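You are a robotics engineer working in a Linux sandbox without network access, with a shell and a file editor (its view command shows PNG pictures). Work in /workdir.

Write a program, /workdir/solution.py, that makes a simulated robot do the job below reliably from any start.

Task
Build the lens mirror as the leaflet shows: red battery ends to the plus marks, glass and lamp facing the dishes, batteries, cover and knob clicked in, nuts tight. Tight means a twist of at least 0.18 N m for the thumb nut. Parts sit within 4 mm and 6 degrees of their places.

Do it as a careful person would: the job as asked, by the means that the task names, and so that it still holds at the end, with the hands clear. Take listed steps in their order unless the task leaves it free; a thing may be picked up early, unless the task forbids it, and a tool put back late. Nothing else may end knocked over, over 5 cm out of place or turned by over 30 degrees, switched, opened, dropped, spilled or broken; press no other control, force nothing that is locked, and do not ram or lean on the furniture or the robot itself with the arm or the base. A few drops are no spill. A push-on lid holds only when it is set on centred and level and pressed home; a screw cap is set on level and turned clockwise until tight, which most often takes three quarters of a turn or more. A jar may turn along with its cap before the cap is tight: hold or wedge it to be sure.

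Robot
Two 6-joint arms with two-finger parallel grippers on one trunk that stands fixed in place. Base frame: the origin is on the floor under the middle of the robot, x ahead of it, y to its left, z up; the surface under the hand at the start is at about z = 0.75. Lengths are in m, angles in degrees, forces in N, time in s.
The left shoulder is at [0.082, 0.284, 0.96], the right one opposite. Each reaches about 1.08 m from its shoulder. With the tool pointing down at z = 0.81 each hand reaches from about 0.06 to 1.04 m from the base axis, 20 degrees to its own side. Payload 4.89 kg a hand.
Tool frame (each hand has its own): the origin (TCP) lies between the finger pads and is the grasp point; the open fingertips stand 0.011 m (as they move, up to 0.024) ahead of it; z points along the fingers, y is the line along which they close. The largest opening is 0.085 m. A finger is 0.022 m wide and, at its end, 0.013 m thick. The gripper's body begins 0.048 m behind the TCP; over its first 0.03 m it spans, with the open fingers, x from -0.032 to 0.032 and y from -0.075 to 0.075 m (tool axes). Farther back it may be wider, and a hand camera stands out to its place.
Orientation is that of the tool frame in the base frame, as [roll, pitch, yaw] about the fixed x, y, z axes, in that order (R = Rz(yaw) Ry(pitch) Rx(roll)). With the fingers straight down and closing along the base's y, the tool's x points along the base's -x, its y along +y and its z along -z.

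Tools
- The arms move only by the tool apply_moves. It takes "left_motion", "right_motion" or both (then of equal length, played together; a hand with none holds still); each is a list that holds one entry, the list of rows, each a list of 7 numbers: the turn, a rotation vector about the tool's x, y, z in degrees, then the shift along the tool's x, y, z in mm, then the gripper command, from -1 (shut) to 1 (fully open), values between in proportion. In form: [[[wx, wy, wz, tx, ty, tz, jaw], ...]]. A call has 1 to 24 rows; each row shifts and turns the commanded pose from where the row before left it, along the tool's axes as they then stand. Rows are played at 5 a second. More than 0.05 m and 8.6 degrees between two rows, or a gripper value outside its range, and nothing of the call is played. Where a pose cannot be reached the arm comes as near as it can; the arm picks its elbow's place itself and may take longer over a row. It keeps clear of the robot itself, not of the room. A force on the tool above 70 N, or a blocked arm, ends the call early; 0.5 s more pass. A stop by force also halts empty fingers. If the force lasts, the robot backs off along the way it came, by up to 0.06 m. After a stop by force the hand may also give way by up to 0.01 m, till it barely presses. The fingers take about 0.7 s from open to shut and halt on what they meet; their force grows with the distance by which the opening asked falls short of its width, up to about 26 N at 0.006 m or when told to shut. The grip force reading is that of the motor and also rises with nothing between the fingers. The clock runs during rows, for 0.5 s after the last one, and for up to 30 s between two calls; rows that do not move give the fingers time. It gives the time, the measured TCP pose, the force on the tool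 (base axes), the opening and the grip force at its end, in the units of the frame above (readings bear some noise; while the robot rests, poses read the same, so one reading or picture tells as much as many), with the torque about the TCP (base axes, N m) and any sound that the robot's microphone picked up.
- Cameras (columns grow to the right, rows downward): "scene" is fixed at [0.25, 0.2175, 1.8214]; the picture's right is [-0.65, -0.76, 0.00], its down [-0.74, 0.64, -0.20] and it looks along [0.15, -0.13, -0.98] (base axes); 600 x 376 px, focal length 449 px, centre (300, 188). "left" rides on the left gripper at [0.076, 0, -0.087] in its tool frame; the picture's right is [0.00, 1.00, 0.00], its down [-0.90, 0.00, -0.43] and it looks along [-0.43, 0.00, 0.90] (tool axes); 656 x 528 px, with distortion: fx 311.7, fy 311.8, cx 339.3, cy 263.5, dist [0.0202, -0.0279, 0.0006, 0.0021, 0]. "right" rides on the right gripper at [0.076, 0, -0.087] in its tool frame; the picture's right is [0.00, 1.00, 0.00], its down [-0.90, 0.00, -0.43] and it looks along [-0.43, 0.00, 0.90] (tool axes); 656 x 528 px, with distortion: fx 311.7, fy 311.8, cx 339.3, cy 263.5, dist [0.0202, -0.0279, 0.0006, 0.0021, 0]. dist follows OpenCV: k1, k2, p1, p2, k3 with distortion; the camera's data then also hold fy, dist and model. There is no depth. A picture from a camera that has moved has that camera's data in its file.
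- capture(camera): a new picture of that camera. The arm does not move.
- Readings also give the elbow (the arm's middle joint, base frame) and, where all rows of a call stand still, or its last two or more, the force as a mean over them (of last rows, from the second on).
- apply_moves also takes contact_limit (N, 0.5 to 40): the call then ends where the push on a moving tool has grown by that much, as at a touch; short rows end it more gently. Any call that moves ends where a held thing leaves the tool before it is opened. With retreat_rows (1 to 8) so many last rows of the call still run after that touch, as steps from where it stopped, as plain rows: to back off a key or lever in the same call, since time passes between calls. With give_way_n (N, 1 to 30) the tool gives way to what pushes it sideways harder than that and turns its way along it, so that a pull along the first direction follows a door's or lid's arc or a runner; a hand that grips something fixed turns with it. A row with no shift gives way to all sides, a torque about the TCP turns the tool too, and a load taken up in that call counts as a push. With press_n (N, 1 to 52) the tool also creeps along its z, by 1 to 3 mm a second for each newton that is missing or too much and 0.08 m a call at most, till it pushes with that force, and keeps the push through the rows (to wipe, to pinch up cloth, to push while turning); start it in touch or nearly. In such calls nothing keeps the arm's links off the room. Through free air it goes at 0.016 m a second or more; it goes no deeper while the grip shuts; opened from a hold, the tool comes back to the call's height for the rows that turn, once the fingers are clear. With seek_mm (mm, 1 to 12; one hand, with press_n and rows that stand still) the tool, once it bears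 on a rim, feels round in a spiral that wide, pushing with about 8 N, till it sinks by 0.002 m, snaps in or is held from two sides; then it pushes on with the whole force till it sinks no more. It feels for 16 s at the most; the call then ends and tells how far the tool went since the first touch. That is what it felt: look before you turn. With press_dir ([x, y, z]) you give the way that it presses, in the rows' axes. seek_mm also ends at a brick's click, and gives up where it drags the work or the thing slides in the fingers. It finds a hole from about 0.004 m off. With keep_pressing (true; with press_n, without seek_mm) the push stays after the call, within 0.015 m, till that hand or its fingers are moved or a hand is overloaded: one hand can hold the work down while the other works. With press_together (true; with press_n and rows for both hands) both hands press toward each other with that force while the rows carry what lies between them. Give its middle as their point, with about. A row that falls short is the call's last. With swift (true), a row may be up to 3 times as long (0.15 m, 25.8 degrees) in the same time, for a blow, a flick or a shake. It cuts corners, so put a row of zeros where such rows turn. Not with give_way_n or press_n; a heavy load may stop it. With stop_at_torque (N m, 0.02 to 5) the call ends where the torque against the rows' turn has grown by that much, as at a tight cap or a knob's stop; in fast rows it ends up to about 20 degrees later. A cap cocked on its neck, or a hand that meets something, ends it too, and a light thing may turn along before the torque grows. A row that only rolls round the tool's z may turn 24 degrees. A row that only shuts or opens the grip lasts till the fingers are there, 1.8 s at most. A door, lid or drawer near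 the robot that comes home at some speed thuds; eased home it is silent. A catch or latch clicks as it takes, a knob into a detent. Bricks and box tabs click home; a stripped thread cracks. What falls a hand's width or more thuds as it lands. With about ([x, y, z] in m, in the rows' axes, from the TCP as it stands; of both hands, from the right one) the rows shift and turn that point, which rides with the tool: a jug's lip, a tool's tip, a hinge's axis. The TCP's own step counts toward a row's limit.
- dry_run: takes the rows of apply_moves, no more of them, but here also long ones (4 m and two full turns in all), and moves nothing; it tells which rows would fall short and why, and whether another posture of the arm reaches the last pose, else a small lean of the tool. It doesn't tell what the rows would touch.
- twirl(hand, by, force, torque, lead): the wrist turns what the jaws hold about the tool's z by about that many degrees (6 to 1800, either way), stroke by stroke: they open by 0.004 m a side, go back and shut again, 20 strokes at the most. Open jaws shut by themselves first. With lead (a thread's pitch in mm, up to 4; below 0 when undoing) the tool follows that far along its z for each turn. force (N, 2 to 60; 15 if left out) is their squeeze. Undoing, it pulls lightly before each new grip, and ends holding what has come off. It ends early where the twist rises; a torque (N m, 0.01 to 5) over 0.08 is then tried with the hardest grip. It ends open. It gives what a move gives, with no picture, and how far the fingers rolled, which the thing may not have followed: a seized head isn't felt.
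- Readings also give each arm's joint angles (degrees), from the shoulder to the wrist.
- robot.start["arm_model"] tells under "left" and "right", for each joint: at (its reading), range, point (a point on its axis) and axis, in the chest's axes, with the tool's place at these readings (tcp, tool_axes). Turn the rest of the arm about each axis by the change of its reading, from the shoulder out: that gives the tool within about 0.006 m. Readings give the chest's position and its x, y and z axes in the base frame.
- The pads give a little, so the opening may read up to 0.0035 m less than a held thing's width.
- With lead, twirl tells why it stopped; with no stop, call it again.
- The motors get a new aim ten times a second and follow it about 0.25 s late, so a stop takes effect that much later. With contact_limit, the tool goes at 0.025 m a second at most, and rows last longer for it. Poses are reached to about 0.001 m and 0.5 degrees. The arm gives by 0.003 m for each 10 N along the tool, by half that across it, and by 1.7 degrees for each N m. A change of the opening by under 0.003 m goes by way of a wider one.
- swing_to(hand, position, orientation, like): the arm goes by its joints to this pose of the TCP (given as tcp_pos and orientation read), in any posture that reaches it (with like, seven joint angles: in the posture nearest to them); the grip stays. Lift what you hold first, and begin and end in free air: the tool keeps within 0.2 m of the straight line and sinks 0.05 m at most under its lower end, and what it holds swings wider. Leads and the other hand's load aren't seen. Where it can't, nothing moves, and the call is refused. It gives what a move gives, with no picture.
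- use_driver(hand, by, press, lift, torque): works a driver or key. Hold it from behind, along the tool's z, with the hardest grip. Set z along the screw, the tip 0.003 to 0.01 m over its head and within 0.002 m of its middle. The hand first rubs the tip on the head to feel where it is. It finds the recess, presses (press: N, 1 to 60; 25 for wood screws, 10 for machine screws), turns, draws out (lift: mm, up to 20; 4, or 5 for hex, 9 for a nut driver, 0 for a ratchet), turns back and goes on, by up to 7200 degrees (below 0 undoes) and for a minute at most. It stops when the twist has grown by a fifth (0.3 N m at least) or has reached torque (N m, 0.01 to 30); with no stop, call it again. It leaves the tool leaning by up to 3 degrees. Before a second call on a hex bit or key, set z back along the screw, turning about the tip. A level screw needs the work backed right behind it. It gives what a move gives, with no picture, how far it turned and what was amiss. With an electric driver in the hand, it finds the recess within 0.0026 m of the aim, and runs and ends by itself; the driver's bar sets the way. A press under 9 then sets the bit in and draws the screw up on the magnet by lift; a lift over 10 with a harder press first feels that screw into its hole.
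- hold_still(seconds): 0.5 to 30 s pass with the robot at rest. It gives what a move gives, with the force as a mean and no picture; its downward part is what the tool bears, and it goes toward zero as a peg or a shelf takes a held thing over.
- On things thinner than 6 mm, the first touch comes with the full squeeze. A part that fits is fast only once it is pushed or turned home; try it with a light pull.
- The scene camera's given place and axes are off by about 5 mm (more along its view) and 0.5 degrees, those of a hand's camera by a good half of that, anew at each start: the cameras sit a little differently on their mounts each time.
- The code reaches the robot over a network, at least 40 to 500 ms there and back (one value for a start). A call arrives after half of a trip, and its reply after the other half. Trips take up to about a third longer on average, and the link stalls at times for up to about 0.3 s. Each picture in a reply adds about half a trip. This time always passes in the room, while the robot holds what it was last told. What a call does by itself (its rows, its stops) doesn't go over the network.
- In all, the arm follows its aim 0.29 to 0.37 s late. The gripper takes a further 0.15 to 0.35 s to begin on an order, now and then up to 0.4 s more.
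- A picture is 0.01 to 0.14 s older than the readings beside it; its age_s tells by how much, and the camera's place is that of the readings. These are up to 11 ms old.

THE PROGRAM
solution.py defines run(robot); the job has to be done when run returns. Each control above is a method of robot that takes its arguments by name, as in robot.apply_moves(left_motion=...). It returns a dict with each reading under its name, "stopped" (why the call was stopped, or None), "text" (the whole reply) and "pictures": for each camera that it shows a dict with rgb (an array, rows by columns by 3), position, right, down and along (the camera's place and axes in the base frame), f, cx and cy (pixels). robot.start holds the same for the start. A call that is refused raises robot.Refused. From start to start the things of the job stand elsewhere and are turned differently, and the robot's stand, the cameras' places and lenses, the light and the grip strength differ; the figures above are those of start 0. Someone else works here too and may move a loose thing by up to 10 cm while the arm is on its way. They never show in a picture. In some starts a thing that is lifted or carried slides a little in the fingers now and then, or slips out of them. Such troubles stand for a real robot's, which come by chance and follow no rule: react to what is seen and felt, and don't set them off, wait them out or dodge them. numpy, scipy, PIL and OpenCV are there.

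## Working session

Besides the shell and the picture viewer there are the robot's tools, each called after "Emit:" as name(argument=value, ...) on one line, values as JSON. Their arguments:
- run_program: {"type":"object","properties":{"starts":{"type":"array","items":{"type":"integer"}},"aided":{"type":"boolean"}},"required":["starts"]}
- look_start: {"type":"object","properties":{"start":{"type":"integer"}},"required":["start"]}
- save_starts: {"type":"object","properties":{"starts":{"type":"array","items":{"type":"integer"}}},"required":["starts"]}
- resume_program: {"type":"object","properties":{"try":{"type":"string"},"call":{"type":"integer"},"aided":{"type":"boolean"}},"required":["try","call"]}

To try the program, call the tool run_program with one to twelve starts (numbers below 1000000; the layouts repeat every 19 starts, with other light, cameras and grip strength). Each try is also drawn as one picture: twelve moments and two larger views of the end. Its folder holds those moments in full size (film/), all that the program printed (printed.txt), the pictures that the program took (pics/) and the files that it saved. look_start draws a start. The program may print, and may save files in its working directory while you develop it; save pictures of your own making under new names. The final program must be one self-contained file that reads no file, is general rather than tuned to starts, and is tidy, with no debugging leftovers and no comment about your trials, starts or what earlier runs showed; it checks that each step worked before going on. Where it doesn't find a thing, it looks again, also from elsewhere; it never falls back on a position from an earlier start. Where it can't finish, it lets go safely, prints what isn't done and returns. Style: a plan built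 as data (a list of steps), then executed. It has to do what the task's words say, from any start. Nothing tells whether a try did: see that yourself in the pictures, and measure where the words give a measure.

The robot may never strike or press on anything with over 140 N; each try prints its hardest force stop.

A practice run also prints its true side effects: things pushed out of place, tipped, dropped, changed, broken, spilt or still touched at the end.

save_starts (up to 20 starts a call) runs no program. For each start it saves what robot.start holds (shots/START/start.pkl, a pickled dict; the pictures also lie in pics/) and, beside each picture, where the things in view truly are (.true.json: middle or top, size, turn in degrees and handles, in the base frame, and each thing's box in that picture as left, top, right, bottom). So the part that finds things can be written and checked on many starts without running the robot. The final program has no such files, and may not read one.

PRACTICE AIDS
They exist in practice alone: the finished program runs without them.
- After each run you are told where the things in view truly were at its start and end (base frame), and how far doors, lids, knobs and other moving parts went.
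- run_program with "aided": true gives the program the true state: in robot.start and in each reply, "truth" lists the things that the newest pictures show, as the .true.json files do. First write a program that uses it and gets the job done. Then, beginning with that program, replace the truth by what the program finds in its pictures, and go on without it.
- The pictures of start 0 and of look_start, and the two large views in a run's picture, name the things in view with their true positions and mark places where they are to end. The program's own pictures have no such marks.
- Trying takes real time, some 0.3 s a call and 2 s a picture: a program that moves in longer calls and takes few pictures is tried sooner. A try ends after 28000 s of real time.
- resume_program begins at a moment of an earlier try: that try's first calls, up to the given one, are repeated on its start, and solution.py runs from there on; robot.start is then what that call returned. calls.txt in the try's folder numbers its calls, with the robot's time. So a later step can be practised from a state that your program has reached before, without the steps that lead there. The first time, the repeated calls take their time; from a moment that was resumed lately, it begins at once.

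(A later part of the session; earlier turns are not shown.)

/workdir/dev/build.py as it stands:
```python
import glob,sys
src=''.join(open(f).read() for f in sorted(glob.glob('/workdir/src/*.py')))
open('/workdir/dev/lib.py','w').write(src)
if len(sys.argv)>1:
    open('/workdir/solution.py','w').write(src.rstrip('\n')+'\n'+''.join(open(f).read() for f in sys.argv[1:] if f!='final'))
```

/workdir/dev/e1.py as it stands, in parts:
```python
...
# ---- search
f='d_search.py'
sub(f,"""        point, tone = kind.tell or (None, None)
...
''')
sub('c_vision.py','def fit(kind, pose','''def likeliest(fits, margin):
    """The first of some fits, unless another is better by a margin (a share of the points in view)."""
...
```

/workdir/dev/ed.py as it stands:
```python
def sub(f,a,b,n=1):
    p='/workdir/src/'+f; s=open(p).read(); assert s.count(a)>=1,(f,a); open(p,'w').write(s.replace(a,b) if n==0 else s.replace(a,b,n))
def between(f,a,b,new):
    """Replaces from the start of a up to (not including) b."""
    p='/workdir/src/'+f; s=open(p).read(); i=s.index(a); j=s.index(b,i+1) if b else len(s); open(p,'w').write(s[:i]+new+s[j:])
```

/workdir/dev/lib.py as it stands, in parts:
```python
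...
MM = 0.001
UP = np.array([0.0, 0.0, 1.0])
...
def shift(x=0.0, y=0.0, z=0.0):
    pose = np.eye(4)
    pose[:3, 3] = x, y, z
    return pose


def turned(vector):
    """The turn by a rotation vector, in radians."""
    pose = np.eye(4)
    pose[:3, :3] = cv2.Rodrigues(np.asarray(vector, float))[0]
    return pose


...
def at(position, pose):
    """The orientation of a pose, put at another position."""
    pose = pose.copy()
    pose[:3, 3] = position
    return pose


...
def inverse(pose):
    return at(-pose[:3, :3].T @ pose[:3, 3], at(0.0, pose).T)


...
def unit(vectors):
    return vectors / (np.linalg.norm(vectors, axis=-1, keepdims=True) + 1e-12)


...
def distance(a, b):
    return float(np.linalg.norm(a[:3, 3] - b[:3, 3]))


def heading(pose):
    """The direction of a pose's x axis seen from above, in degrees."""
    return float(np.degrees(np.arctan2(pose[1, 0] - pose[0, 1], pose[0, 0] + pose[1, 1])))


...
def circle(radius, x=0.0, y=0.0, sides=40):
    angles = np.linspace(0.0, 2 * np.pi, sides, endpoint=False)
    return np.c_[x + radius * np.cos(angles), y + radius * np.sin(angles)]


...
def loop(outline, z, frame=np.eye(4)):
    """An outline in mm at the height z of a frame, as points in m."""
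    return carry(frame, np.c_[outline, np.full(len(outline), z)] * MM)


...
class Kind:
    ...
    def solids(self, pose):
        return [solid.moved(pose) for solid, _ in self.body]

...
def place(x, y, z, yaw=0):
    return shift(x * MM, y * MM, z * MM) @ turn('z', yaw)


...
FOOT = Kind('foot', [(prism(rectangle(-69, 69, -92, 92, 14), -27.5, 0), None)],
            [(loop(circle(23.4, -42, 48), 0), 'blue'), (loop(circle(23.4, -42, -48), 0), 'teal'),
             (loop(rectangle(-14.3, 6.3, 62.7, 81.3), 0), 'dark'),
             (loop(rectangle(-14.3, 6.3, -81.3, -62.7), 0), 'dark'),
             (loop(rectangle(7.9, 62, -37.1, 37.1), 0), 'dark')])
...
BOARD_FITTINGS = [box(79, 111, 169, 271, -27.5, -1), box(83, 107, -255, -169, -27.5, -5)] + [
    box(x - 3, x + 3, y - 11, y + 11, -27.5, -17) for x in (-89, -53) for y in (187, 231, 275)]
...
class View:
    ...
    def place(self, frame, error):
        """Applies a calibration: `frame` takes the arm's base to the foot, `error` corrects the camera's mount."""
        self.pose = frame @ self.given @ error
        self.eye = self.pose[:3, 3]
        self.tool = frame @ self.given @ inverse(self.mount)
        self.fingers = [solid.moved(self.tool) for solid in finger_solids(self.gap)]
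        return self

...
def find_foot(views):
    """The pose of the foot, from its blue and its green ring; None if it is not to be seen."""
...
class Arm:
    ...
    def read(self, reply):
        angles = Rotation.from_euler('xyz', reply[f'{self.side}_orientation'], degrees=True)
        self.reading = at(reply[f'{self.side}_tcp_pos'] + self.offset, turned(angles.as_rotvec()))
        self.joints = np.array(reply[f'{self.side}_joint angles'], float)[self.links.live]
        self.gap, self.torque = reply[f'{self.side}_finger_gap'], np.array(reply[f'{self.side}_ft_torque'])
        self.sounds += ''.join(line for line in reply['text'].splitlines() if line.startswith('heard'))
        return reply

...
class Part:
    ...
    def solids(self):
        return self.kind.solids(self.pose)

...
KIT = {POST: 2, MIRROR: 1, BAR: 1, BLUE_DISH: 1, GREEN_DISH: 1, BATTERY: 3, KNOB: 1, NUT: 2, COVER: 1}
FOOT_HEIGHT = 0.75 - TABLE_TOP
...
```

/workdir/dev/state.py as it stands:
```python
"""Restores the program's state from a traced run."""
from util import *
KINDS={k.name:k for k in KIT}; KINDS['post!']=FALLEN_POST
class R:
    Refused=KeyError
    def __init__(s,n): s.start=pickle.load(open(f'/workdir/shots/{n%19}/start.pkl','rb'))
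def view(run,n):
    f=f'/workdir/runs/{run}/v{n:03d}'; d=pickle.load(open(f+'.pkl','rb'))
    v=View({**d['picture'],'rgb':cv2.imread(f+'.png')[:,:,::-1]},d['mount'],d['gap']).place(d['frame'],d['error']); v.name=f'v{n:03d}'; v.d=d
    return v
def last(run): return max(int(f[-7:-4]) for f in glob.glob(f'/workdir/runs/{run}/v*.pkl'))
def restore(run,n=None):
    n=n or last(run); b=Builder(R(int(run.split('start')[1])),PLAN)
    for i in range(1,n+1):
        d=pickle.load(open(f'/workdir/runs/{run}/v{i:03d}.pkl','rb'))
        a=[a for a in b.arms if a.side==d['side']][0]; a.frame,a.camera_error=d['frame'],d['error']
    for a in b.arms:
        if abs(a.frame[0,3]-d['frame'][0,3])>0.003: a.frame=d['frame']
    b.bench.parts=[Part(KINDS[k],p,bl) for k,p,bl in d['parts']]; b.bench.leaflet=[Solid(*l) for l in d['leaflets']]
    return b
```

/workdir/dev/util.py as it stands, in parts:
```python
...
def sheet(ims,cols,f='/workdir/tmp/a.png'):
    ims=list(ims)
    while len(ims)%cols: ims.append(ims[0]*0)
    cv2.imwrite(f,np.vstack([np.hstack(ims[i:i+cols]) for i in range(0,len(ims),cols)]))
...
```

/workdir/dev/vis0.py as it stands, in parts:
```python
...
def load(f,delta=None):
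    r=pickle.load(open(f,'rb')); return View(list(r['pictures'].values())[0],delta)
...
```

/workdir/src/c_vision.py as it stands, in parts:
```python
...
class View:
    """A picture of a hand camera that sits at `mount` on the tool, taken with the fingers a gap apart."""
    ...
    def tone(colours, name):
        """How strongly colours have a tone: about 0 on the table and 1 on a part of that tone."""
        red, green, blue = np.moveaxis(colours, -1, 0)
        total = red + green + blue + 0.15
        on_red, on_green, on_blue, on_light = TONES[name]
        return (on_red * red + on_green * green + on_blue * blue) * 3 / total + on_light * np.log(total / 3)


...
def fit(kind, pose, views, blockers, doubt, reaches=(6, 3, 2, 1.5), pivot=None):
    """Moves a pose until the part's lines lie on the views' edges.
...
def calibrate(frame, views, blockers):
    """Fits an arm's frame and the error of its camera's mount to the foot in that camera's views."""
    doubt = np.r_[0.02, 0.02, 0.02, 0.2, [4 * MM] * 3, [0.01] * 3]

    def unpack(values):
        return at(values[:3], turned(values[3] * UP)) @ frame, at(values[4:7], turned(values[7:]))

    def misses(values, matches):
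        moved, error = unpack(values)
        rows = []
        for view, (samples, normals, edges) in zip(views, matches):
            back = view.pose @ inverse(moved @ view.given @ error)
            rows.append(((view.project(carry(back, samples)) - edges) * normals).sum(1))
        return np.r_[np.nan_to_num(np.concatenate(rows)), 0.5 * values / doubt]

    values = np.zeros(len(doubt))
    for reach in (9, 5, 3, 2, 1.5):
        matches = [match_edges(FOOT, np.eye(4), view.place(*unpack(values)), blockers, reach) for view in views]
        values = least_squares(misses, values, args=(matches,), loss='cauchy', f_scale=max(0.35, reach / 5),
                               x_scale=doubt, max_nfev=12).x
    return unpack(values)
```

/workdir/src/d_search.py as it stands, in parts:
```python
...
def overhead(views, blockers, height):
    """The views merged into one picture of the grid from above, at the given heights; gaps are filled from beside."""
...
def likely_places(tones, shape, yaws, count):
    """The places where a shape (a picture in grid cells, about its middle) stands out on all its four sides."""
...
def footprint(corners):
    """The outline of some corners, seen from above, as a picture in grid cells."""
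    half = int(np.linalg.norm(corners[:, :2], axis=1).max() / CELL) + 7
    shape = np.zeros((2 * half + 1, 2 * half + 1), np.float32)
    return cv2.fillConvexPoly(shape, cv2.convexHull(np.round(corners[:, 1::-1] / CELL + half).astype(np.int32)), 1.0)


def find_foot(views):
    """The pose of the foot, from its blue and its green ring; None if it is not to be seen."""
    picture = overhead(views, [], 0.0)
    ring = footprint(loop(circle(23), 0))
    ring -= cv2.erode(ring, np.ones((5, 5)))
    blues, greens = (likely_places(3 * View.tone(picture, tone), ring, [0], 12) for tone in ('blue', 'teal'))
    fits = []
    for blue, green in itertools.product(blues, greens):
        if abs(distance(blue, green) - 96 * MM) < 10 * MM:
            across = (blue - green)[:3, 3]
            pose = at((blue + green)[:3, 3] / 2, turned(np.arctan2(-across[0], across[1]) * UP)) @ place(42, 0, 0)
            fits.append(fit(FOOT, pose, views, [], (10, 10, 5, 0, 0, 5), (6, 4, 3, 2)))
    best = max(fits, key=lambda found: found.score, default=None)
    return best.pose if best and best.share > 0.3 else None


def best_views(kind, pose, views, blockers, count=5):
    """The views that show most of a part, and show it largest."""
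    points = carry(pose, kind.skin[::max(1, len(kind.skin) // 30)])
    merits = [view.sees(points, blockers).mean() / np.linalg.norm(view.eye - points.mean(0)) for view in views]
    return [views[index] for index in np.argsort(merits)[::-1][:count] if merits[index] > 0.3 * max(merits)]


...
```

View /workdir/runs/013_start8/film.png

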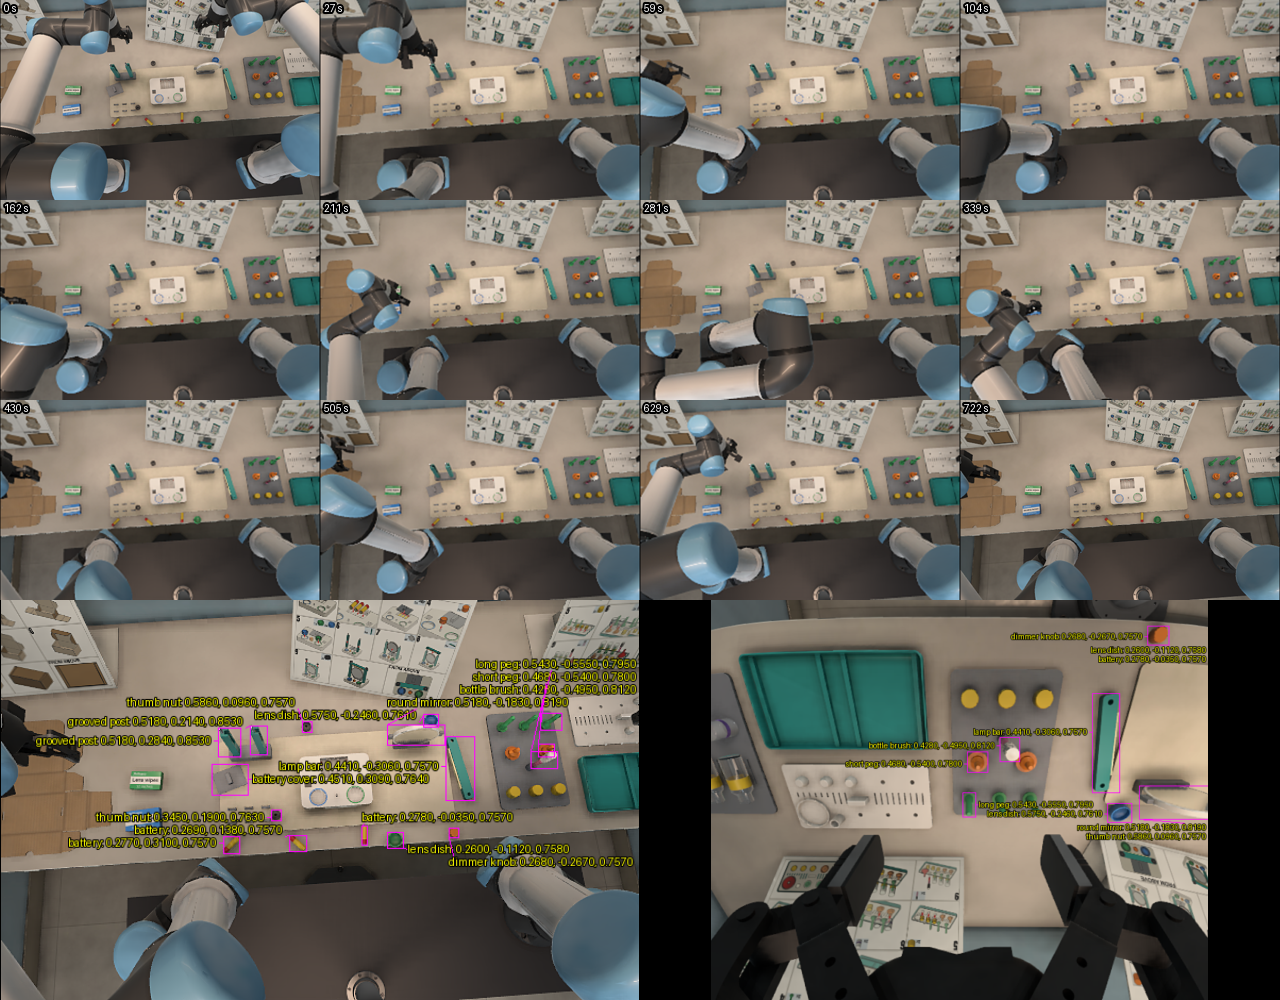

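```bash
cd /workdir/dev && cat > t_foot.py <<'E'
from state import *
import lib
base=shift(-0.47,0,-FOOT_HEIGHT)
for run in sys.argv[1:]:
    V=[view(run,i).place(base,np.eye(4)) for i in (1,2)]
    R=[]; f0=lib.fit
    def spy(*a,**k): r=f0(*a,**k); R.append(r); return r
    lib.fit=spy; t=time.time(); P=find_foot(V); lib.fit=f0
    print(run,round(time.time()-t,1),[(np.round((inverse(base)@r.pose)[:2,3]*1e3).tolist(),round(heading(r.pose)),r.seen.tolist(),round(r.share,2)) for r in sorted(R,key=lambda r:-r.share)[:3]],flush=True)
    if len(sys.argv)==2: sheet([v.pixels[:,:,::-1] for v in V],2)
E
python t_foot.py $(cd ../runs; ls -d 012_* 013_*); python t_foot.py 013_start8
```

```text
012_start1 1.2 [([377.0, 29.0], 0, [178, 209], np.float64(0.6)), ([366.0, 534.0], 90, [0, 211], np.float64(0.27)), ([356.0, -460.0], 90, [210, 0], np.float64(0.19))]
012_start10 0.6 [([524.0, -20.0], 0, [181, 186], np.float64(0.92)), ([502.0, 494.0], 90, [0, 172], np.float64(0.26)), ([529.0, 512.0], 101, [0, 140], np.float64(0.13))]
012_start12 0.6 [([574.0, -119.0], 0, [146, 136], np.float64(0.66)), ([549.0, 399.0], 92, [0, 176], np.float64(0.18)), ([557.0, 445.0], 82, [0, 157], np.float64(0.14))]
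012_start13 1.4 [([474.0, 26.0], 0, [192, 192], np.float64(0.98)), ([456.0, 540.0], 90, [0, 199], np.float64(0.27)), ([555.0, -489.0], -38, [153, 0], np.float64(0.14))]
012_start14 0.7 [([522.0, -123.0], 0, [176, 127], np.float64(0.72)), ([657.0, 117.0], 92, [74, 95], np.float64(0.2)), ([764.0, -266.0], -71, [156, 0], np.float64(0.14))]
012_start18 0.5 [([470.0, -119.0], 0, [197, 112], np.float64(0.99)), ([456.0, 398.0], 93, [0, 196], np.float64(0.23)), ([473.0, 418.0], 66, [0, 193], np.float64(0.08))]
012_start2 0.9 [([409.0, 541.0], 90, [0, 205], np.float64(0.27)), ([404.0, -443.0], 94, [205, 0], np.float64(0.14)), ([502.0, -489.0], -40, [189, 0], np.float64(0.12))]
012_start3 0.9 [([376.0, 26.0], 0, [181, 209], np.float64(0.69)), ([364.0, 537.0], 91, [0, 214], np.float64(0.31)), ([486.0, -451.0], 40, [192, 0], np.float64(0.13))]
012_start4 0.8 [([473.0, -23.0], 0, [193, 192], np.float64(0.91)), ([455.0, 500.0], 93, [0, 198], np.float64(0.28)), ([612.0, -476.0], 38, [94, 0], np.float64(0.12))]
012_start5 0.9 [([422.0, -76.0], 0, [204, 147], np.float64(0.66)), ([418.0, 441.0], 90, [0, 203], np.float64(0.28)), ([415.0, 450.0], 100, [0, 201], np.float64(0.19))]
012_start6 1.2 [([471.0, -76.0], 0, [193, 163], np.float64(0.69)), ([460.0, 448.0], 92, [0, 196], np.float64(0.28)), ([453.0, 463.0], 108, [0, 197], np.float64(0.13))]
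012_start9 0.8 [([419.0, -69.0], 0, [204, 151], np.float64(0.63)), ([409.0, 443.0], 92, [0, 205], np.float64(0.27)), ([405.0, 454.0], 101, [0, 203], np.float64(0.22))]
013_start0 1.1 [([424.0, 32.0], 0, [200, 201], np.float64(0.97)), ([411.0, 539.0], 91, [0, 204], np.float64(0.28)), ([423.0, -390.0], 83, [201, 0], np.float64(0.08))]
013_start1 1.4 [([374.0, 29.0], 0, [177, 209], np.float64(0.64)), ([366.0, 533.0], 90, [0, 211], np.float64(0.25)), ([357.0, -459.0], 90, [213, 0], np.float64(0.19))]
013_start11 0.8 [([426.0, -28.0], 0, [201, 198], np.float64(0.7)), ([410.0, 488.0], 92, [0, 205], np.float64(0.26)), ([406.0, 500.0], 102, [0, 204], np.float64(0.18))]
013_start15 0.7 [([421.0, 29.0], 0, [202, 201], np.float64(0.99)), ([409.0, 541.0], 91, [0, 205], np.float64(0.28)), ([411.0, -450.0], 96, [204, 0], np.float64(0.09))]
013_start16 0.8 [([523.0, 29.0], 0, [188, 175], np.float64(1.0)), ([504.0, 537.0], 90, [0, 179], np.float64(0.27)), ([546.0, -474.0], 35, [158, 0], np.float64(0.11))]
013_start17 0.9 [([522.0, -123.0], 0, [179, 120], np.float64(0.92)), ([705.0, -84.0], -22, [68, 19], np.float64(0.28)), ([503.0, 399.0], 92, [0, 191], np.float64(0.18))]
013_start2 1.2 [([410.0, 540.0], 90, [0, 206], np.float64(0.25)), ([520.0, -468.0], 63, [170, 0], np.float64(0.09)), ([411.0, -447.0], 87, [203, 0], np.float64(0.09))]
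013_start5 1.1 [([422.0, -76.0], 0, [204, 148], np.float64(0.67)), ([418.0, 440.0], 92, [0, 203], np.float64(0.28)), ([415.0, 450.0], 101, [0, 201], np.float64(0.2))]
013_start7 0.8 [([471.0, -123.0], 0, [194, 112], np.float64(0.74)), ([458.0, 402.0], 91, [0, 196], np.float64(0.23)), ([455.0, 413.0], 103, [0, 195], np.float64(0.2))]
013_start8 1.1 [([412.0, 544.0], 90, [0, 205], np.float64(0.3)), ([537.0, -456.0], 43, [160, 0], np.float64(0.15)), ([395.0, -473.0], 113, [205, 0], np.float64(0.11))]
013_start8 0.8 [([412.0, 544.0], 90, [0, 205], np.float64(0.3)), ([537.0, -456.0], 43, [160, 0], np.float64(0.15)), ([395.0, -473.0], 113, [205, 0], np.float64(0.11))]
```

View /workdir/tmp/a.png

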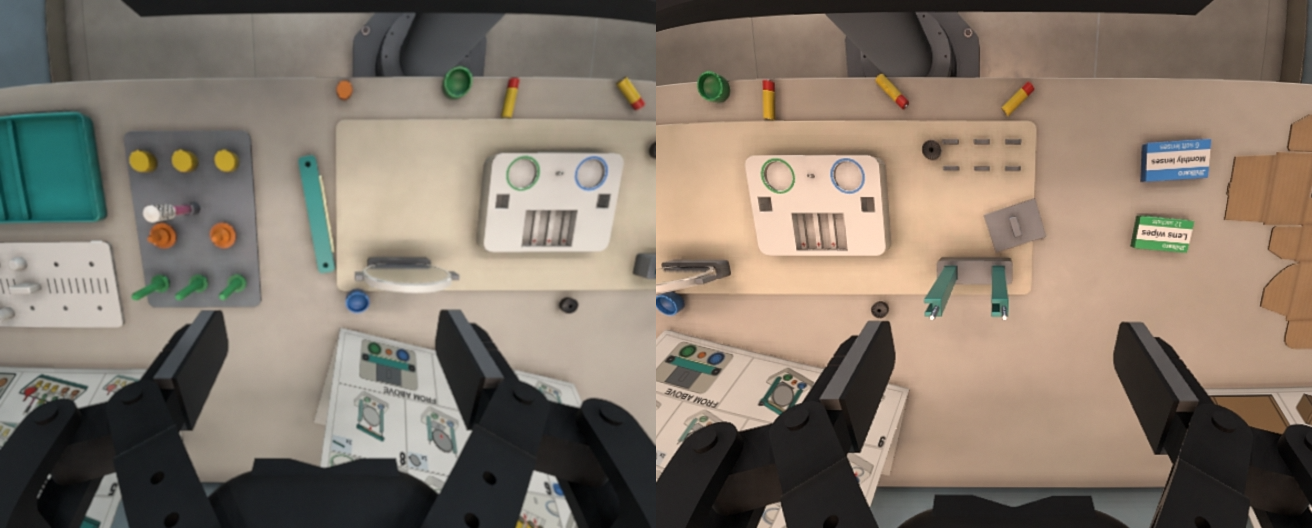

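```bash
cd /workdir/dev && cat > e5.py <<'E'
from ed import *
f='d_search.py'
between(f,"def find_foot(","def best_views",'''def find_foot(views):
    """The pose of the foot in the view that shows it best, from its blue and its green ring; None if none does."""
    ring = footprint(loop(circle(23), 0))
    ring -= cv2.erode(ring, np.ones((5, 5)))
    fits = []
    for view in views:
        picture = overhead([view], [], 0.0)
        blues, greens = (likely_places(3 * View.tone(picture, tone), ring, [0], 24) for tone in ('blue', 'teal'))
        for blue, green in itertools.product(blues, greens):
            if abs(distance(blue, green) - 96 * MM) < 10 * MM:
                across = (blue - green)[:3, 3]
                rings = at((blue + green)[:3, 3] / 2, turned(np.arctan2(-across[0], across[1]) * UP))
                fits.append(fit(FOOT, rings @ place(42, 0, 0), [view], [], (10, 10, 3, 0, 0, 5), (6, 4, 3, 2)))
    best = max(fits, key=lambda found: found.score, default=None)
    return best.pose if best and best.share > 0.7 and best.matched.sum() > 100 else None


''')
sub('c_vision.py',"for reach in (9, 5, 3, 2, 1.5):","for reach in (14, 9, 5, 3, 2, 1.5):")
E
python e5.py; python build.py; python t_foot.py $(cd ../runs; ls -d 012_* 013_*) | sed 's/np.float64//g'
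cat > t_basin.py <<'E'
from state import *
rng=np.random.default_rng(0)
for run in sys.argv[1:]:
    n=int([l for l in open(f'/workdir/runs/{run}/trace.txt').read().split('STOCK')[0].split('\n') if 'pic v' in l][-1].split('pic v')[1][:3])
    V=[view(run,i) for i in range(1,n+1)]; C={}
    for i in range(n+1,last(run)+1):
        d=pickle.load(open(f'/workdir/runs/{run}/v{i:03d}.pkl','rb')); C.setdefault(d['side'],(d['frame'],d['error']))
    bl=BOARD_FITTINGS+[s for k in KIT for r in k.racks for s in k.solids(r)]
    for side in C:
        W=[v for v in V if v.d['side']==side]; out=[]
        for size in (8,12,16,20):
            e=unit(rng.normal(size=3)*(1,1,0.6))*size*MM; t=time.time()
            F,E=calibrate(shift(*e)@C[side][0],W,bl); f=fit(FOOT,np.eye(4),[v.place(F,E) for v in W],bl,(0,)*6,(1.5,))
            out.append((size,round(distance(F,C[side][0])*1e3,1),round(float(f.share),2)))
        print(run,side,len(W),out,round(time.time()-t,1),flush=True)
E
(python t_basin.py 012_start1 012_start3 012_start12 & python t_basin.py 012_start9 012_start14 012_start5; wait)
```

```text
012_start1 3.4 [([374.0, 27.0], 0, [175], (0.99)), ([378.0, 27.0], 0, [207], (0.98)), ([305.0, 136.0], 66, [31], (0.81))]
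012_start10 2.2 [([523.0, -20.0], 0, [182], (1.0)), ([525.0, -22.0], 0, [185], (0.99)), ([430.0, -105.0], 165, [116], (0.42))]
012_start12 1.4 [([575.0, -118.0], 0, [145], (1.0)), ([530.0, -135.0], -39, [112], (0.41)), ([517.0, -134.0], -51, [112], (0.4))]
012_start13 3.6 [([473.0, 29.0], 0, [192], (1.0)), ([474.0, 25.0], 0, [193], (0.99)), ([456.0, 540.0], 90, [199], (0.28))]
012_start14 1.9 [([525.0, -124.0], 0, [128], (0.99)), ([522.0, -121.0], 0, [175], (0.98)), ([508.0, 398.0], 92, [189], (0.23))]
012_start18 1.5 [([471.0, -118.0], 0, [195], (1.0)), ([456.0, 398.0], 94, [196], (0.26)), ([553.0, 192.0], 73, [61], (0.25))]
012_start2 4.1 [([424.0, 33.0], 0, [203], (1.0)), ([424.0, 27.0], 0, [202], (1.0)), ([338.0, 130.0], 85, [56], (0.77))]
012_start3 3.7 [([376.0, 26.0], 0, [209], (1.0)), ([372.0, 29.0], 0, [178], (0.99)), ([364.0, 538.0], 91, [214], (0.32))]
012_start4 2.1 [([472.0, -20.0], 0, [194], (1.0)), ([473.0, -23.0], 0, [193], (0.99)), ([411.0, -130.0], -156, [83], (0.52))]
012_start5 4.1 [([427.0, -77.0], -1, [147], (0.99)), ([422.0, -73.0], 0, [201], (0.98)), ([418.0, 441.0], 90, [203], (0.28))]
012_start6 4.0 [([475.0, -73.0], 0, [163], (1.0)), ([471.0, -76.0], 0, [193], (0.97)), ([420.0, -62.0], 49, [203], (0.29))]
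012_start9 2.6 [([425.0, -76.0], 0, [146], (1.0)), ([419.0, -68.0], 0, [204], (0.99)), ([436.0, -44.0], -71, [201], (0.31))]
013_start0 5.1 [([424.0, 29.0], 0, [202], (1.0)), ([424.0, 30.0], 0, [200], (0.98)), ([373.0, 16.0], -49, [209], (0.3))]
013_start1 2.9 [([374.0, 28.0], 0, [175], (0.99)), ([377.0, 26.0], 0, [206], (0.96)), ([304.0, 136.0], 66, [32], (0.84))]
013_start11 1.8 [([426.0, -26.0], 0, [200], (1.0)), ([423.0, -25.0], 0, [201], (0.99)), ([328.0, 53.0], 99, [137], (0.36))]
013_start15 2.8 [([421.0, 30.0], 0, [200], (1.0)), ([421.0, 28.0], 0, [200], (1.0)), ([337.0, 29.0], 83, [174], (0.29))]
013_start16 6.3 [([523.0, 30.0], 0, [188], (1.0)), ([524.0, 28.0], 0, [172], (1.0)), ([504.0, 538.0], 90, [180], (0.27))]
013_start17 2.2 [([523.0, -120.0], 0, [177], (0.99)), ([718.0, -41.0], 85, [19], (0.48)), ([711.0, -129.0], -90, [28], (0.43))]
013_start2 3.8 [([424.0, 26.0], 0, [203], (1.0)), ([425.0, 33.0], 0, [201], (1.0)), ([339.0, 130.0], 85, [54], (0.74))]
013_start5 2.5 [([427.0, -77.0], -1, [148], (0.99)), ([422.0, -73.0], 0, [201], (0.99)), ([418.0, 439.0], 92, [203], (0.28))]
013_start7 2.1 [([471.0, -123.0], 0, [194], (0.98)), ([458.0, 402.0], 89, [196], (0.21)), ([456.0, 395.0], 97, [196], (0.2))]
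013_start8 3.8 [([423.0, 32.0], 0, [201], (0.99)), ([423.0, 23.0], 0, [200], (0.96)), ([322.0, 10.0], 107, [173], (0.31))]
012_start1 left 9 [(8, 0.0, 0.99), (12, 0.0, 0.99), (16, 0.0, 0.99), (20, 0.0, 0.99)] 5.9
012_start9 right 9 [(8, 0.0, 0.99), (12, 0.0, 0.99), (16, 0.0, 0.99), (20, 25.8, 0.27)] 8.3
012_start1 right 9 [(8, 0.0, 1.0), (12, 0.0, 1.0), (16, 0.0, 1.0), (20, 0.0, 1.0)] 5.3
012_start9 left 9 [(8, 0.0, 1.0), (12, 0.0, 1.0), (16, 0.0, 1.0), (20, 0.0, 1.0)] 5.5
012_start14 left 7 [(8, 0.0, 1.0), (12, 0.0, 1.0), (16, 0.0, 1.0), (20, 0.0, 1.0)] 4.0
012_start3 left 9 [(8, 0.0, 0.99), (12, 0.0, 0.99), (16, 0.0, 0.99), (20, 0.0, 0.99)] 4.6
012_start14 right 9 [(8, 0.0, 0.99), (12, 0.0, 0.99), (16, 0.0, 0.99), (20, 0.0, 0.99)] 3.9
012_start3 right 9 [(8, 0.0, 0.99), (12, 0.0, 0.99), (16, 0.0, 0.99), (20, 0.0, 0.99)] 5.1
012_start12 left 7 [(8, 0.0, 1.0), (12, 0.0, 1.0), (16, 0.0, 1.0), (20, 0.0, 1.0)] 5.3
012_start5 right 9 [(8, 0.0, 0.99), (12, 0.0, 0.99), (16, 0.0, 0.99), (20, 9.7, 0.21)] 7.8
012_start12 right 9 [(8, 0.0, 1.0), (12, 0.0, 1.0), (16, 0.0, 1.0), (20, 12.2, 0.47)] 6.5
012_start5 left 9 [(8, 0.0, 1.0), (12, 0.0, 1.0), (16, 0.0, 1.0), (20, 0.0, 1.0)] 4.8
```

```bash
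cd /workdir; wc -l src/*.py; ls dev; cat dev/build.py; cat dev/ed.py
```

```text
  183 src/a_geometry.py
  136 src/b1_parts.py
   47 src/b2_hand.py
  233 src/c_vision.py
  185 src/d_search.py
  210 src/e_arm.py
  225 src/f_bench.py
  642 src/g_build.py
 1861 total
build.py
calib0.py
drop.py
drop_bat.py
e1.py
e2.py
e3.py
e4.py
e5.py
ed.py
exp1.py
exp2.py
exp3.py
exp4.py
exp5.py
exp6.py
exp7.py
explib.py
explib2.py
fake.py
lib.py
meas1.py
mont.py
sets.py
sheet.py
state.py
t_arms.py
t_basin.py
t_cal.py
t_cal2.py
t_cal3.py
t_cal4.py
t_dims.py
t_dims2.py
t_dims3.py
t_dis.py
t_drift.py
t_find.py
t_foot.py
t_hand.py
t_lay.py
t_miss.py
t_park.py
t_seat.py
t_slides.py
t_stock.py
t_why.py
t_why2.py
t_x.py
t_y.py
tight.py
trace.py
util.py
vis0.py
import glob,sys
src=''.join(open(f).read() for f in sorted(glob.glob('/workdir/src/*.py')))
open('/workdir/dev/lib.py','w').write(src)
if len(sys.argv)>1:
    open('/workdir/solution.py','w').write(src.rstrip('\n')+'\n'+''.join(open(f).read() for f in sys.argv[1:] if f!='final'))
def sub(f,a,b,n=1):
    p='/workdir/src/'+f; s=open(p).read(); assert s.count(a)>=1,(f,a); open(p,'w').write(s.replace(a,b) if n==0 else s.replace(a,b,n))
def between(f,a,b,new):
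    """Replaces from the start of a up to (not including) b."""
    p='/workdir/src/'+f; s=open(p).read(); i=s.index(a); j=s.index(b,i+1) if b else len(s); open(p,'w').write(s[:i]+new+s[j:])
```

```bash
cd /workdir; cat src/a_geometry.py src/b1_parts.py src/b2_hand.py
```

```text
"""Builds the lens mirror of the leaflet with a two-armed robot.

The hand cameras are calibrated on the mirror's foot, every part is found by fitting its model to the edges in
several pictures, and the steps of PLAN are then carried out and checked one after the other.
"""
import contextlib
import functools
import heapq
import itertools
from dataclasses import dataclass, field
from typing import Callable

import cv2
import numpy as np
from scipy import ndimage
from scipy.optimize import least_squares
from scipy.spatial.transform import Rotation

MM = 0.001
UP = np.array([0.0, 0.0, 1.0])


# ---------------------------------------------------------------------------------------------------------------
# Poses (4 x 4 matrices) and convex solids
# ---------------------------------------------------------------------------------------------------------------

def shift(x=0.0, y=0.0, z=0.0):
    pose = np.eye(4)
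    pose[:3, 3] = x, y, z
    return pose


def turned(vector):
    """The turn by a rotation vector, in radians."""
    pose = np.eye(4)
    pose[:3, :3] = cv2.Rodrigues(np.asarray(vector, float))[0]
    return pose


def turn(axis, degrees):
    return turned(np.radians(degrees) * np.eye(3)['xyz'.index(axis)])


def turn_vector(pose):
    return Rotation.from_matrix(pose[:3, :3]).as_rotvec()


def at(position, pose):
    """The orientation of a pose, put at another position."""
    pose = pose.copy()
    pose[:3, 3] = position
    return pose


def with_axes(position, axes):
    """The pose at a position whose x, y and z axes are, as nearly as can be, the given ones."""
    return at(position, turned(Rotation.from_matrix(np.transpose(axes)).as_rotvec()))


def inverse(pose):
    return at(-pose[:3, :3].T @ pose[:3, 3], at(0.0, pose).T)


def carry(pose, points):
    return points @ pose[:3, :3].T + pose[:3, 3]


def unit(vectors):
    return vectors / (np.linalg.norm(vectors, axis=-1, keepdims=True) + 1e-12)


def angle_between(a, b):
    return float(np.degrees(np.arccos(np.clip(unit(a) @ unit(b), -1.0, 1.0))))


def distance(a, b):
    return float(np.linalg.norm(a[:3, 3] - b[:3, 3]))


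def heading(pose):
    """The direction of a pose's x axis seen from above, in degrees."""
    return float(np.degrees(np.arctan2(pose[1, 0] - pose[0, 1], pose[0, 0] + pose[1, 1])))


def apart(a, b):
    """The angle between two poses, in degrees."""
    return float(np.degrees(np.linalg.norm(turn_vector(inverse(a) @ b))))


def raised(pose, height):
    return shift(z=height) @ pose


def sweep(start, goal, shares, spin=None, bend=0.0):
    """Poses on the way from start to goal, turning by `spin` degrees about the vertical and bulging by a vector."""
    spin = heading(goal @ inverse(start)) if spin is None else spin
    rest = turn_vector(inverse(start) @ turn('z', -spin) @ goal)
    return [at(start[:3, 3] + share * ((goal - start)[:3, 3] + 4 * (1 - share) * bend),
               turn('z', share * spin) @ start @ turned(share * rest)) for share in shares]


def circle(radius, x=0.0, y=0.0, sides=40):
    angles = np.linspace(0.0, 2 * np.pi, sides, endpoint=False)
    return np.c_[x + radius * np.cos(angles), y + radius * np.sin(angles)]


def rectangle(x0, x1, y0, y1, radius=0.0):
    corners = np.array([(x1 - radius, y1 - radius), (x0 + radius, y1 - radius),
                        (x0 + radius, y0 + radius), (x1 - radius, y0 + radius)], float)
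    if not radius:
        return corners
    arcs = np.radians(90 * np.arange(4)[:, None] + np.linspace(0, 90, 4))
    return (corners[:, None] + radius * np.stack([np.cos(arcs), np.sin(arcs)], -1)).reshape(-1, 2)


def loop(outline, z, frame=np.eye(4)):
    """An outline in mm at the height z of a frame, as points in m."""
    return carry(frame, np.c_[outline, np.full(len(outline), z)] * MM)


class Solid:
    """A convex body: its corners, and its faces as rows of outward normal and offset."""

    def __init__(self, corners, faces):
        self.corners, self.faces = corners, faces
        self.low, self.high = corners.min(0), corners.max(0)

    def moved(self, pose):
        normals = self.faces[:, :3] @ pose[:3, :3].T
        return Solid(carry(pose, self.corners), np.c_[normals, self.faces[:, 3] + normals @ pose[:3, 3]])

    def clearance(self, points):
        """How far the points are outside, at least."""
        return (points @ self.faces[:, :3].T - self.faces[:, 3]).max(-1)

    def hides(self, eye, points, margin=0.0):
        """Which of the points the body, grown by a margin, hides from the eye."""
        outside = self.faces[:, :3] @ eye - self.faces[:, 3] - margin
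        rate = (points - eye) @ self.faces[:, :3].T
        crossing = -outside / np.where(np.abs(rate) < 1e-12, 1e-12, rate)
        enter = np.where(rate < 0, crossing, 0.0).max(1)
        leave = np.where(rate >= 0, crossing, 1.0).min(1)
        return enter < np.minimum(leave, 1.0)

    def skin(self, spacing):
        """Points on the surface, about that far apart."""
        low, high = np.split(self.corners, 2)
        rim = np.r_[0, np.cumsum(np.linalg.norm(np.roll(low, -1, 0) - low, axis=1))]
        stops = np.linspace(0, rim[-1], int(np.ceil(rim[-1] / spacing)), endpoint=False)
        ring = np.stack([np.interp(stops, rim, np.r_[column, column[0]]) for column in low.T], 1)
        ring = np.r_[ring, low] if len(low) == 4 else ring
        rise, middle = high[0] - low[0], low.mean(0)
        walls = [ring + share * rise for share in np.linspace(0, 1, int(np.ceil(np.linalg.norm(rise) / spacing)) + 1)]
        shares = np.arange(0, 1, spacing / np.linalg.norm(ring - middle, axis=1).max())[1:]
        lid = np.vstack([middle] + [middle + share * (ring[::2] - middle) for share in shares])
        return np.vstack(walls + [lid, lid + rise])


def prism(outline, z0, z1, frame=np.eye(4)):
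    """A convex outline in mm, drawn out from z0 to z1 along the z axis of a frame."""
    sides = np.roll(outline, -1, 0) - outline
    normals = unit(np.c_[sides[:, 1], -sides[:, 0]])
    walls = np.c_[normals, np.zeros(len(outline)), (normals * outline).sum(1) * MM]
    faces = np.r_[walls, [[0, 0, 1, z1 * MM], [0, 0, -1, -z0 * MM]]]
    return Solid(np.r_[loop(outline, z0), loop(outline, z1)], faces).moved(frame)


def box(x0, x1, y0, y1, z0, z1, frame=np.eye(4)):
    return prism(rectangle(x0, x1, *sorted((y0, y1))), z0, z1, frame)


def clearances(points, radii, solids, limit):
    """How far a set of balls keeps from each solid that it comes nearer to than a limit."""
    lows, highs = points - (radii[:, None] + limit), points + (radii[:, None] + limit)
    low, high = lows.min(0), highs.max(0)
    found = []
    for solid in solids:
        if (solid.low < high).all() and (solid.high > low).all():
            near = ((highs > solid.low) & (lows < solid.high)).all(1)
            found.append((solid.clearance(points[near]) - radii[near]).min(initial=limit))
    return np.array([gap for gap in found if gap < limit])


# ---------------------------------------------------------------------------------------------------------------
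# The kit. Sizes are in mm; each part's frame lies as the foot's does once the part is built in: x points from
# the dishes to the batteries, z up, and the foot's origin is the middle of its top.
# ---------------------------------------------------------------------------------------------------------------

ALONG_X = turn('y', 90)
ALONG_Y = turn('x', -90)
HALF_TURN = turn('z', 180)
SPINS = tuple(turn('z', angle) for angle in range(0, 360, 15))
BOARD_TOP, TABLE_TOP = -27.5 * MM, -33.5 * MM


@dataclass
class Grip:
    """A way to hold a part from above, closing along its y (or its x), with the fingertips at the height `tips`.

    The hand may slide across the line of closing, lean about it (degrees) and stay a little higher.
    """
    width: float
    tips: float
    along_x: bool = False
    middle: float = 0.0
    slides: tuple = (0,)
    leans: tuple = (0, 12, -12, 24, -24, 36, -36, 48, -48)
    lifts: tuple = (0, 1.5, 3)
    builds: bool = True


@dataclass(eq=False)
class Kind:
    """A kind of part, as the cameras and the fingers meet it.

    body: its solids, each with the tone (see View.tone) in which it stands out, or None if it does not.
    marks: closed lines on it, each with the tone that is stronger inside of it.
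    grips: the ways to hold it. Those that do not build only serve to lay it somewhere else.
    twins: the turns about z that leave it the same.
    rolls: whether it is round about x.
    tell: a tone, and points of which one has it; they tell the part from itself turned round.
    racks: the places in which it stands on the board, if it does not lie about.
    """
    name: str
    body: list
    marks: list = field(default_factory=list)
    grips: list = field(default_factory=list)
    twins: tuple = (np.eye(4),)
    rolls: bool = False
    tell: tuple = ()
    racks: tuple = ()

    def solids(self, pose):
        return [solid.moved(pose) for solid, _ in self.body]

    def corners(self, pose=np.eye(4)):
        return carry(pose, np.vstack([solid.corners for solid, _ in self.body]))

    def skin(self):
        return np.vstack([solid.skin(6 * MM) for solid, _ in self.body])

    def upright(self, pose):
        """The same pose, with the z axis of a part that rolls turned as far up as it goes."""
        return pose @ turn('x', np.degrees(np.arctan2(-pose[2, 1], pose[2, 2]))) if self.rolls else pose


def place(x, y, z, yaw=0):
    return shift(x * MM, y * MM, z * MM) @ turn('z', yaw)


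def dish(colour):
    return Kind(f'{colour} dish', [(prism(circle(18.7), -7.6, 7.4), colour)], [(loop(circle(16.6), 7.4), 'dark')],
                [Grip(38, -0.5)], SPINS)


FOOT_SOLIDS = [prism(rectangle(-69, 8, -92, 92, 14), -27.5, 0), box(62, 69, -60, 60, -27.5, 0),
               prism(rectangle(-69, 69, 37, 92, 14), -27.5, 0), prism(rectangle(-69, 69, -92, -37, 14), -27.5, 0),
               box(8, 62, -37, 37, -27.5, -12)]
FOOT = Kind('foot', [(prism(rectangle(-69, 69, -92, 92, 14), -27.5, 0), None)],
            [(loop(circle(23.4, -42, 48), 0), 'blue'), (loop(circle(23.4, -42, -48), 0), 'teal'),
             (loop(rectangle(-14.3, 6.3, 62.7, 81.3), 0), 'dark'),
             (loop(rectangle(-14.3, 6.3, -81.3, -62.7), 0), 'dark'),
             (loop(rectangle(7.9, 62, -37.1, 37.1), 0), 'dark')])
BATTERY = Kind('battery', [(prism(circle(6.8, sides=32), -24, 24, ALONG_X), 'warm')],
               [(loop(circle(6.85, sides=32), 11.7, ALONG_X), 'any')],
               [Grip(14, -3.5, slides=(0, 6, -6, 12, -12), lifts=(0, 1.5)),
                Grip(14, -3.5, slides=(18, -18, 24, -24), lifts=(0, 1.5), builds=False),
                Grip(50, -3.5, along_x=True, slides=(0, 6, -6), builds=False)],
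               rolls=True, tell=('red', (18, 0, 0)))
COVER = Kind('cover', [(box(-30, 30, -40, 40, 2.3, 4), 'grey'), (box(-15, 15, -5.5, 5.5, 4, 15.2), None),
                       (box(-26, 26, -36, 36, 0, 2.3), None)],
             [(loop(rectangle(-14.7, 14.7, -5.3, 5.3), 15.2), 'light')],
             [Grip(12, 6.5), Grip(30, 6.5, along_x=True)], (np.eye(4), HALF_TURN))
KNOB = Kind('knob', [(prism(circle(10.9), -7.2, 6.4), 'warm')], [], [Grip(22, -3.5)], SPINS)
BLUE_DISH, GREEN_DISH = dish('blue'), dish('green')
POST = Kind('post', [(prism(rectangle(-10, 10, -9, 9, 1.8), 0, 161.5), 'teal'),
                     (prism(circle(3, 0, 4, 12), 161.5, 187), None)],
            [(loop(rectangle(-4.5, 4.5, -161.5, -85), -9, ALONG_Y), 'dark')],
            [Grip(20, 125, along_x=True, leans=(0, 12, -12))],
            racks=(place(95, 185, -23.5), place(95, 255, -23.5)))
FALLEN_POST = Kind('post', [(prism(rectangle(-9.5, 9.5, -9.5, 9.5, 1.8), -80.7, 80.7, ALONG_X), 'teal'),
                            (prism(circle(7, sides=8), 80.7, 106.2, ALONG_X), None)], [],
                   [Grip(19, -8, slides=(10, -5, 25), leans=(48, 36, 60)),
                    Grip(19, -7, slides=(0, 20, -20, 40, -40), builds=False)],
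                   tell=('dark', (95, 4, 0), (95, -4, 0), (95, 0, 4), (95, 0, -4)))
STOOD_UP = place(0, 0, 80.7) @ turn('y', -90)
MIRROR = Kind('mirror', [(prism(circle(59.4, sides=72), -5.8, 5.8, ALONG_X), 'any'),
                         (box(-4, 4, 59.4, 70, -10.4, 10.4), 'dark'), (box(-4, 4, -70, -59.4, -10.4, 10.4), 'dark')],
              [(loop(circle(54, sides=72), -5.8, ALONG_X), 'any')],
              [Grip(12, 21, along_x=True, leans=(0, 12, -12))], racks=(place(95, -212, 35.7),))
BAR = Kind('lamp bar', [(prism(rectangle(-13, 13, -88, 88, 6), -6.8, 6.7), 'teal'),
                        (box(-16.8, -13, -57.2, 57.2, -5, 4.4), 'light')],
           [(loop(circle(4.3, 0, y), 6.7), 'dark') for y in (-76, 76)],
           [Grip(30, -4.5, along_x=True, middle=-2, slides=(0, 15, -15, 30, -30), lifts=(0, 1.5, 3, 4.5, 6)),
            Grip(30, -3, along_x=True, middle=-2, slides=(45, -45, 60, -60), builds=False)],
           tell=('warm', (-15, 0, 2)))
NUT = Kind('nut', [(prism(circle(12.8), -3, 6.4), 'dark'), (prism(circle(8, sides=16), -7, -3), None)],
           [(loop(circle(3.2), 6.4), 'dark')], [Grip(25.5, -3.5)], SPINS)

BOARD = box(-118, 138, -308, 308, -33.5, -27.5)
TABLE = box(-1000, 1000, -1500, 1500, -100, -33.5)
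LEAFLET_AT_NEAREST = box(0, 20, -400, 400, 0, 310, place(200, 0, -33.5) @ turn('y', 26))
KNOB_SHAFT = prism(circle(3, -42, 0, 12), 0, 10)
BOARD_FITTINGS = [box(79, 111, 169, 271, -27.5, -1), box(83, 107, -255, -169, -27.5, -5)] + [
    box(x - 3, x + 3, y - 11, y + 11, -27.5, -17) for x in (-89, -53) for y in (187, 231, 275)]


def ground(points):
    """The height of the foot, the board or the table under the points."""
    solids = FOOT_SOLIDS + [BOARD]
    over = [((points[..., :2] > solid.low[:2]) & (points[..., :2] < solid.high[:2])).all(-1) for solid in solids]
    return np.select(over, [solid.high[2] for solid in solids], TABLE_TOP)


def counts_as(kind):
    return POST if kind is FALLEN_POST else kind


# ---------------------------------------------------------------------------------------------------------------
# The hand's shape, in the tool frame
# ---------------------------------------------------------------------------------------------------------------

WIDEST = 85 * MM
POINTING_DOWN = turn('y', 180)
LINK_RADIUS = 65 * MM
BODY = [box(-24, 24, -30, 30, -70, -48), prism(circle(38, sides=16), -200, -70),
        box(-53, -28, -19, 19, -119, -82), box(36, 97, -17, 17, -125, -83)]


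def tip_reach(gap):
    """How far the fingertips stand ahead of the TCP: they swing forward as they close."""
    return np.sqrt(0.0571 ** 2 - (gap / 2 - 0.0049) ** 2) - 0.033


def finger_solids(gap):
    """Both fingers (pad, knuckle, inner and outer link), and the palm."""
    half, tip = gap / 2 / MM, tip_reach(gap) / MM
    solids = []
    for side in (1, -1):
        solids += [box(-11, 11, side * half, side * (half + 13), tip - 38, tip),
                   box(-20, 20, side * (half + 1), side * (half + 32), tip - 60, tip - 36),
                   box(-20, 20, side * 8, side * 60, -95, tip - 60),
                   box(-20, 20, side * 58, side * 75, -93, -33)]
    return solids + [box(-32, 32, -42, 42, -110, -66)]


@functools.cache
def hand_balls(gap):
    """Points on the hand, and the room that each needs: little at the fingertips, more further up."""
    solids = finger_solids(gap)[:-1] + BODY
    points = np.vstack([solid.skin(5 * MM if solid.high[2] > -0.02 else 9 * MM) for solid in solids])
    return points, np.interp(tip_reach(gap) - points[:, 2], [0.015, 0.06, 0.1], [0.0, 3 * MM, 6 * MM])


def holds(kind):
    """All the ways to hold a kind of part: (the grip, the tool's pose in the part's frame, how awkward it is)."""
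    spins = SPINS if kind.twins is SPINS else (np.eye(4), HALF_TURN)
    for rank, grip in enumerate(kind.grips):
        for lean, slide, spin, lift in itertools.product(grip.leans, grip.slides, spins, grip.lifts):
            dip = 11 * np.sin(np.radians(lean))
            tips = place(slide - dip, 0, grip.tips + lift + abs(dip)) @ turn('y', lean) @ POINTING_DOWN
            tool = place(grip.middle, 0, 0, 90 * grip.along_x) @ spin @ tips @ shift(z=-tip_reach(grip.width * MM))
            yield grip, tool, 0.4 * rank + (lean / 24) ** 2 + 0.025 * abs(lean) + 0.02 * abs(slide) + lift
```

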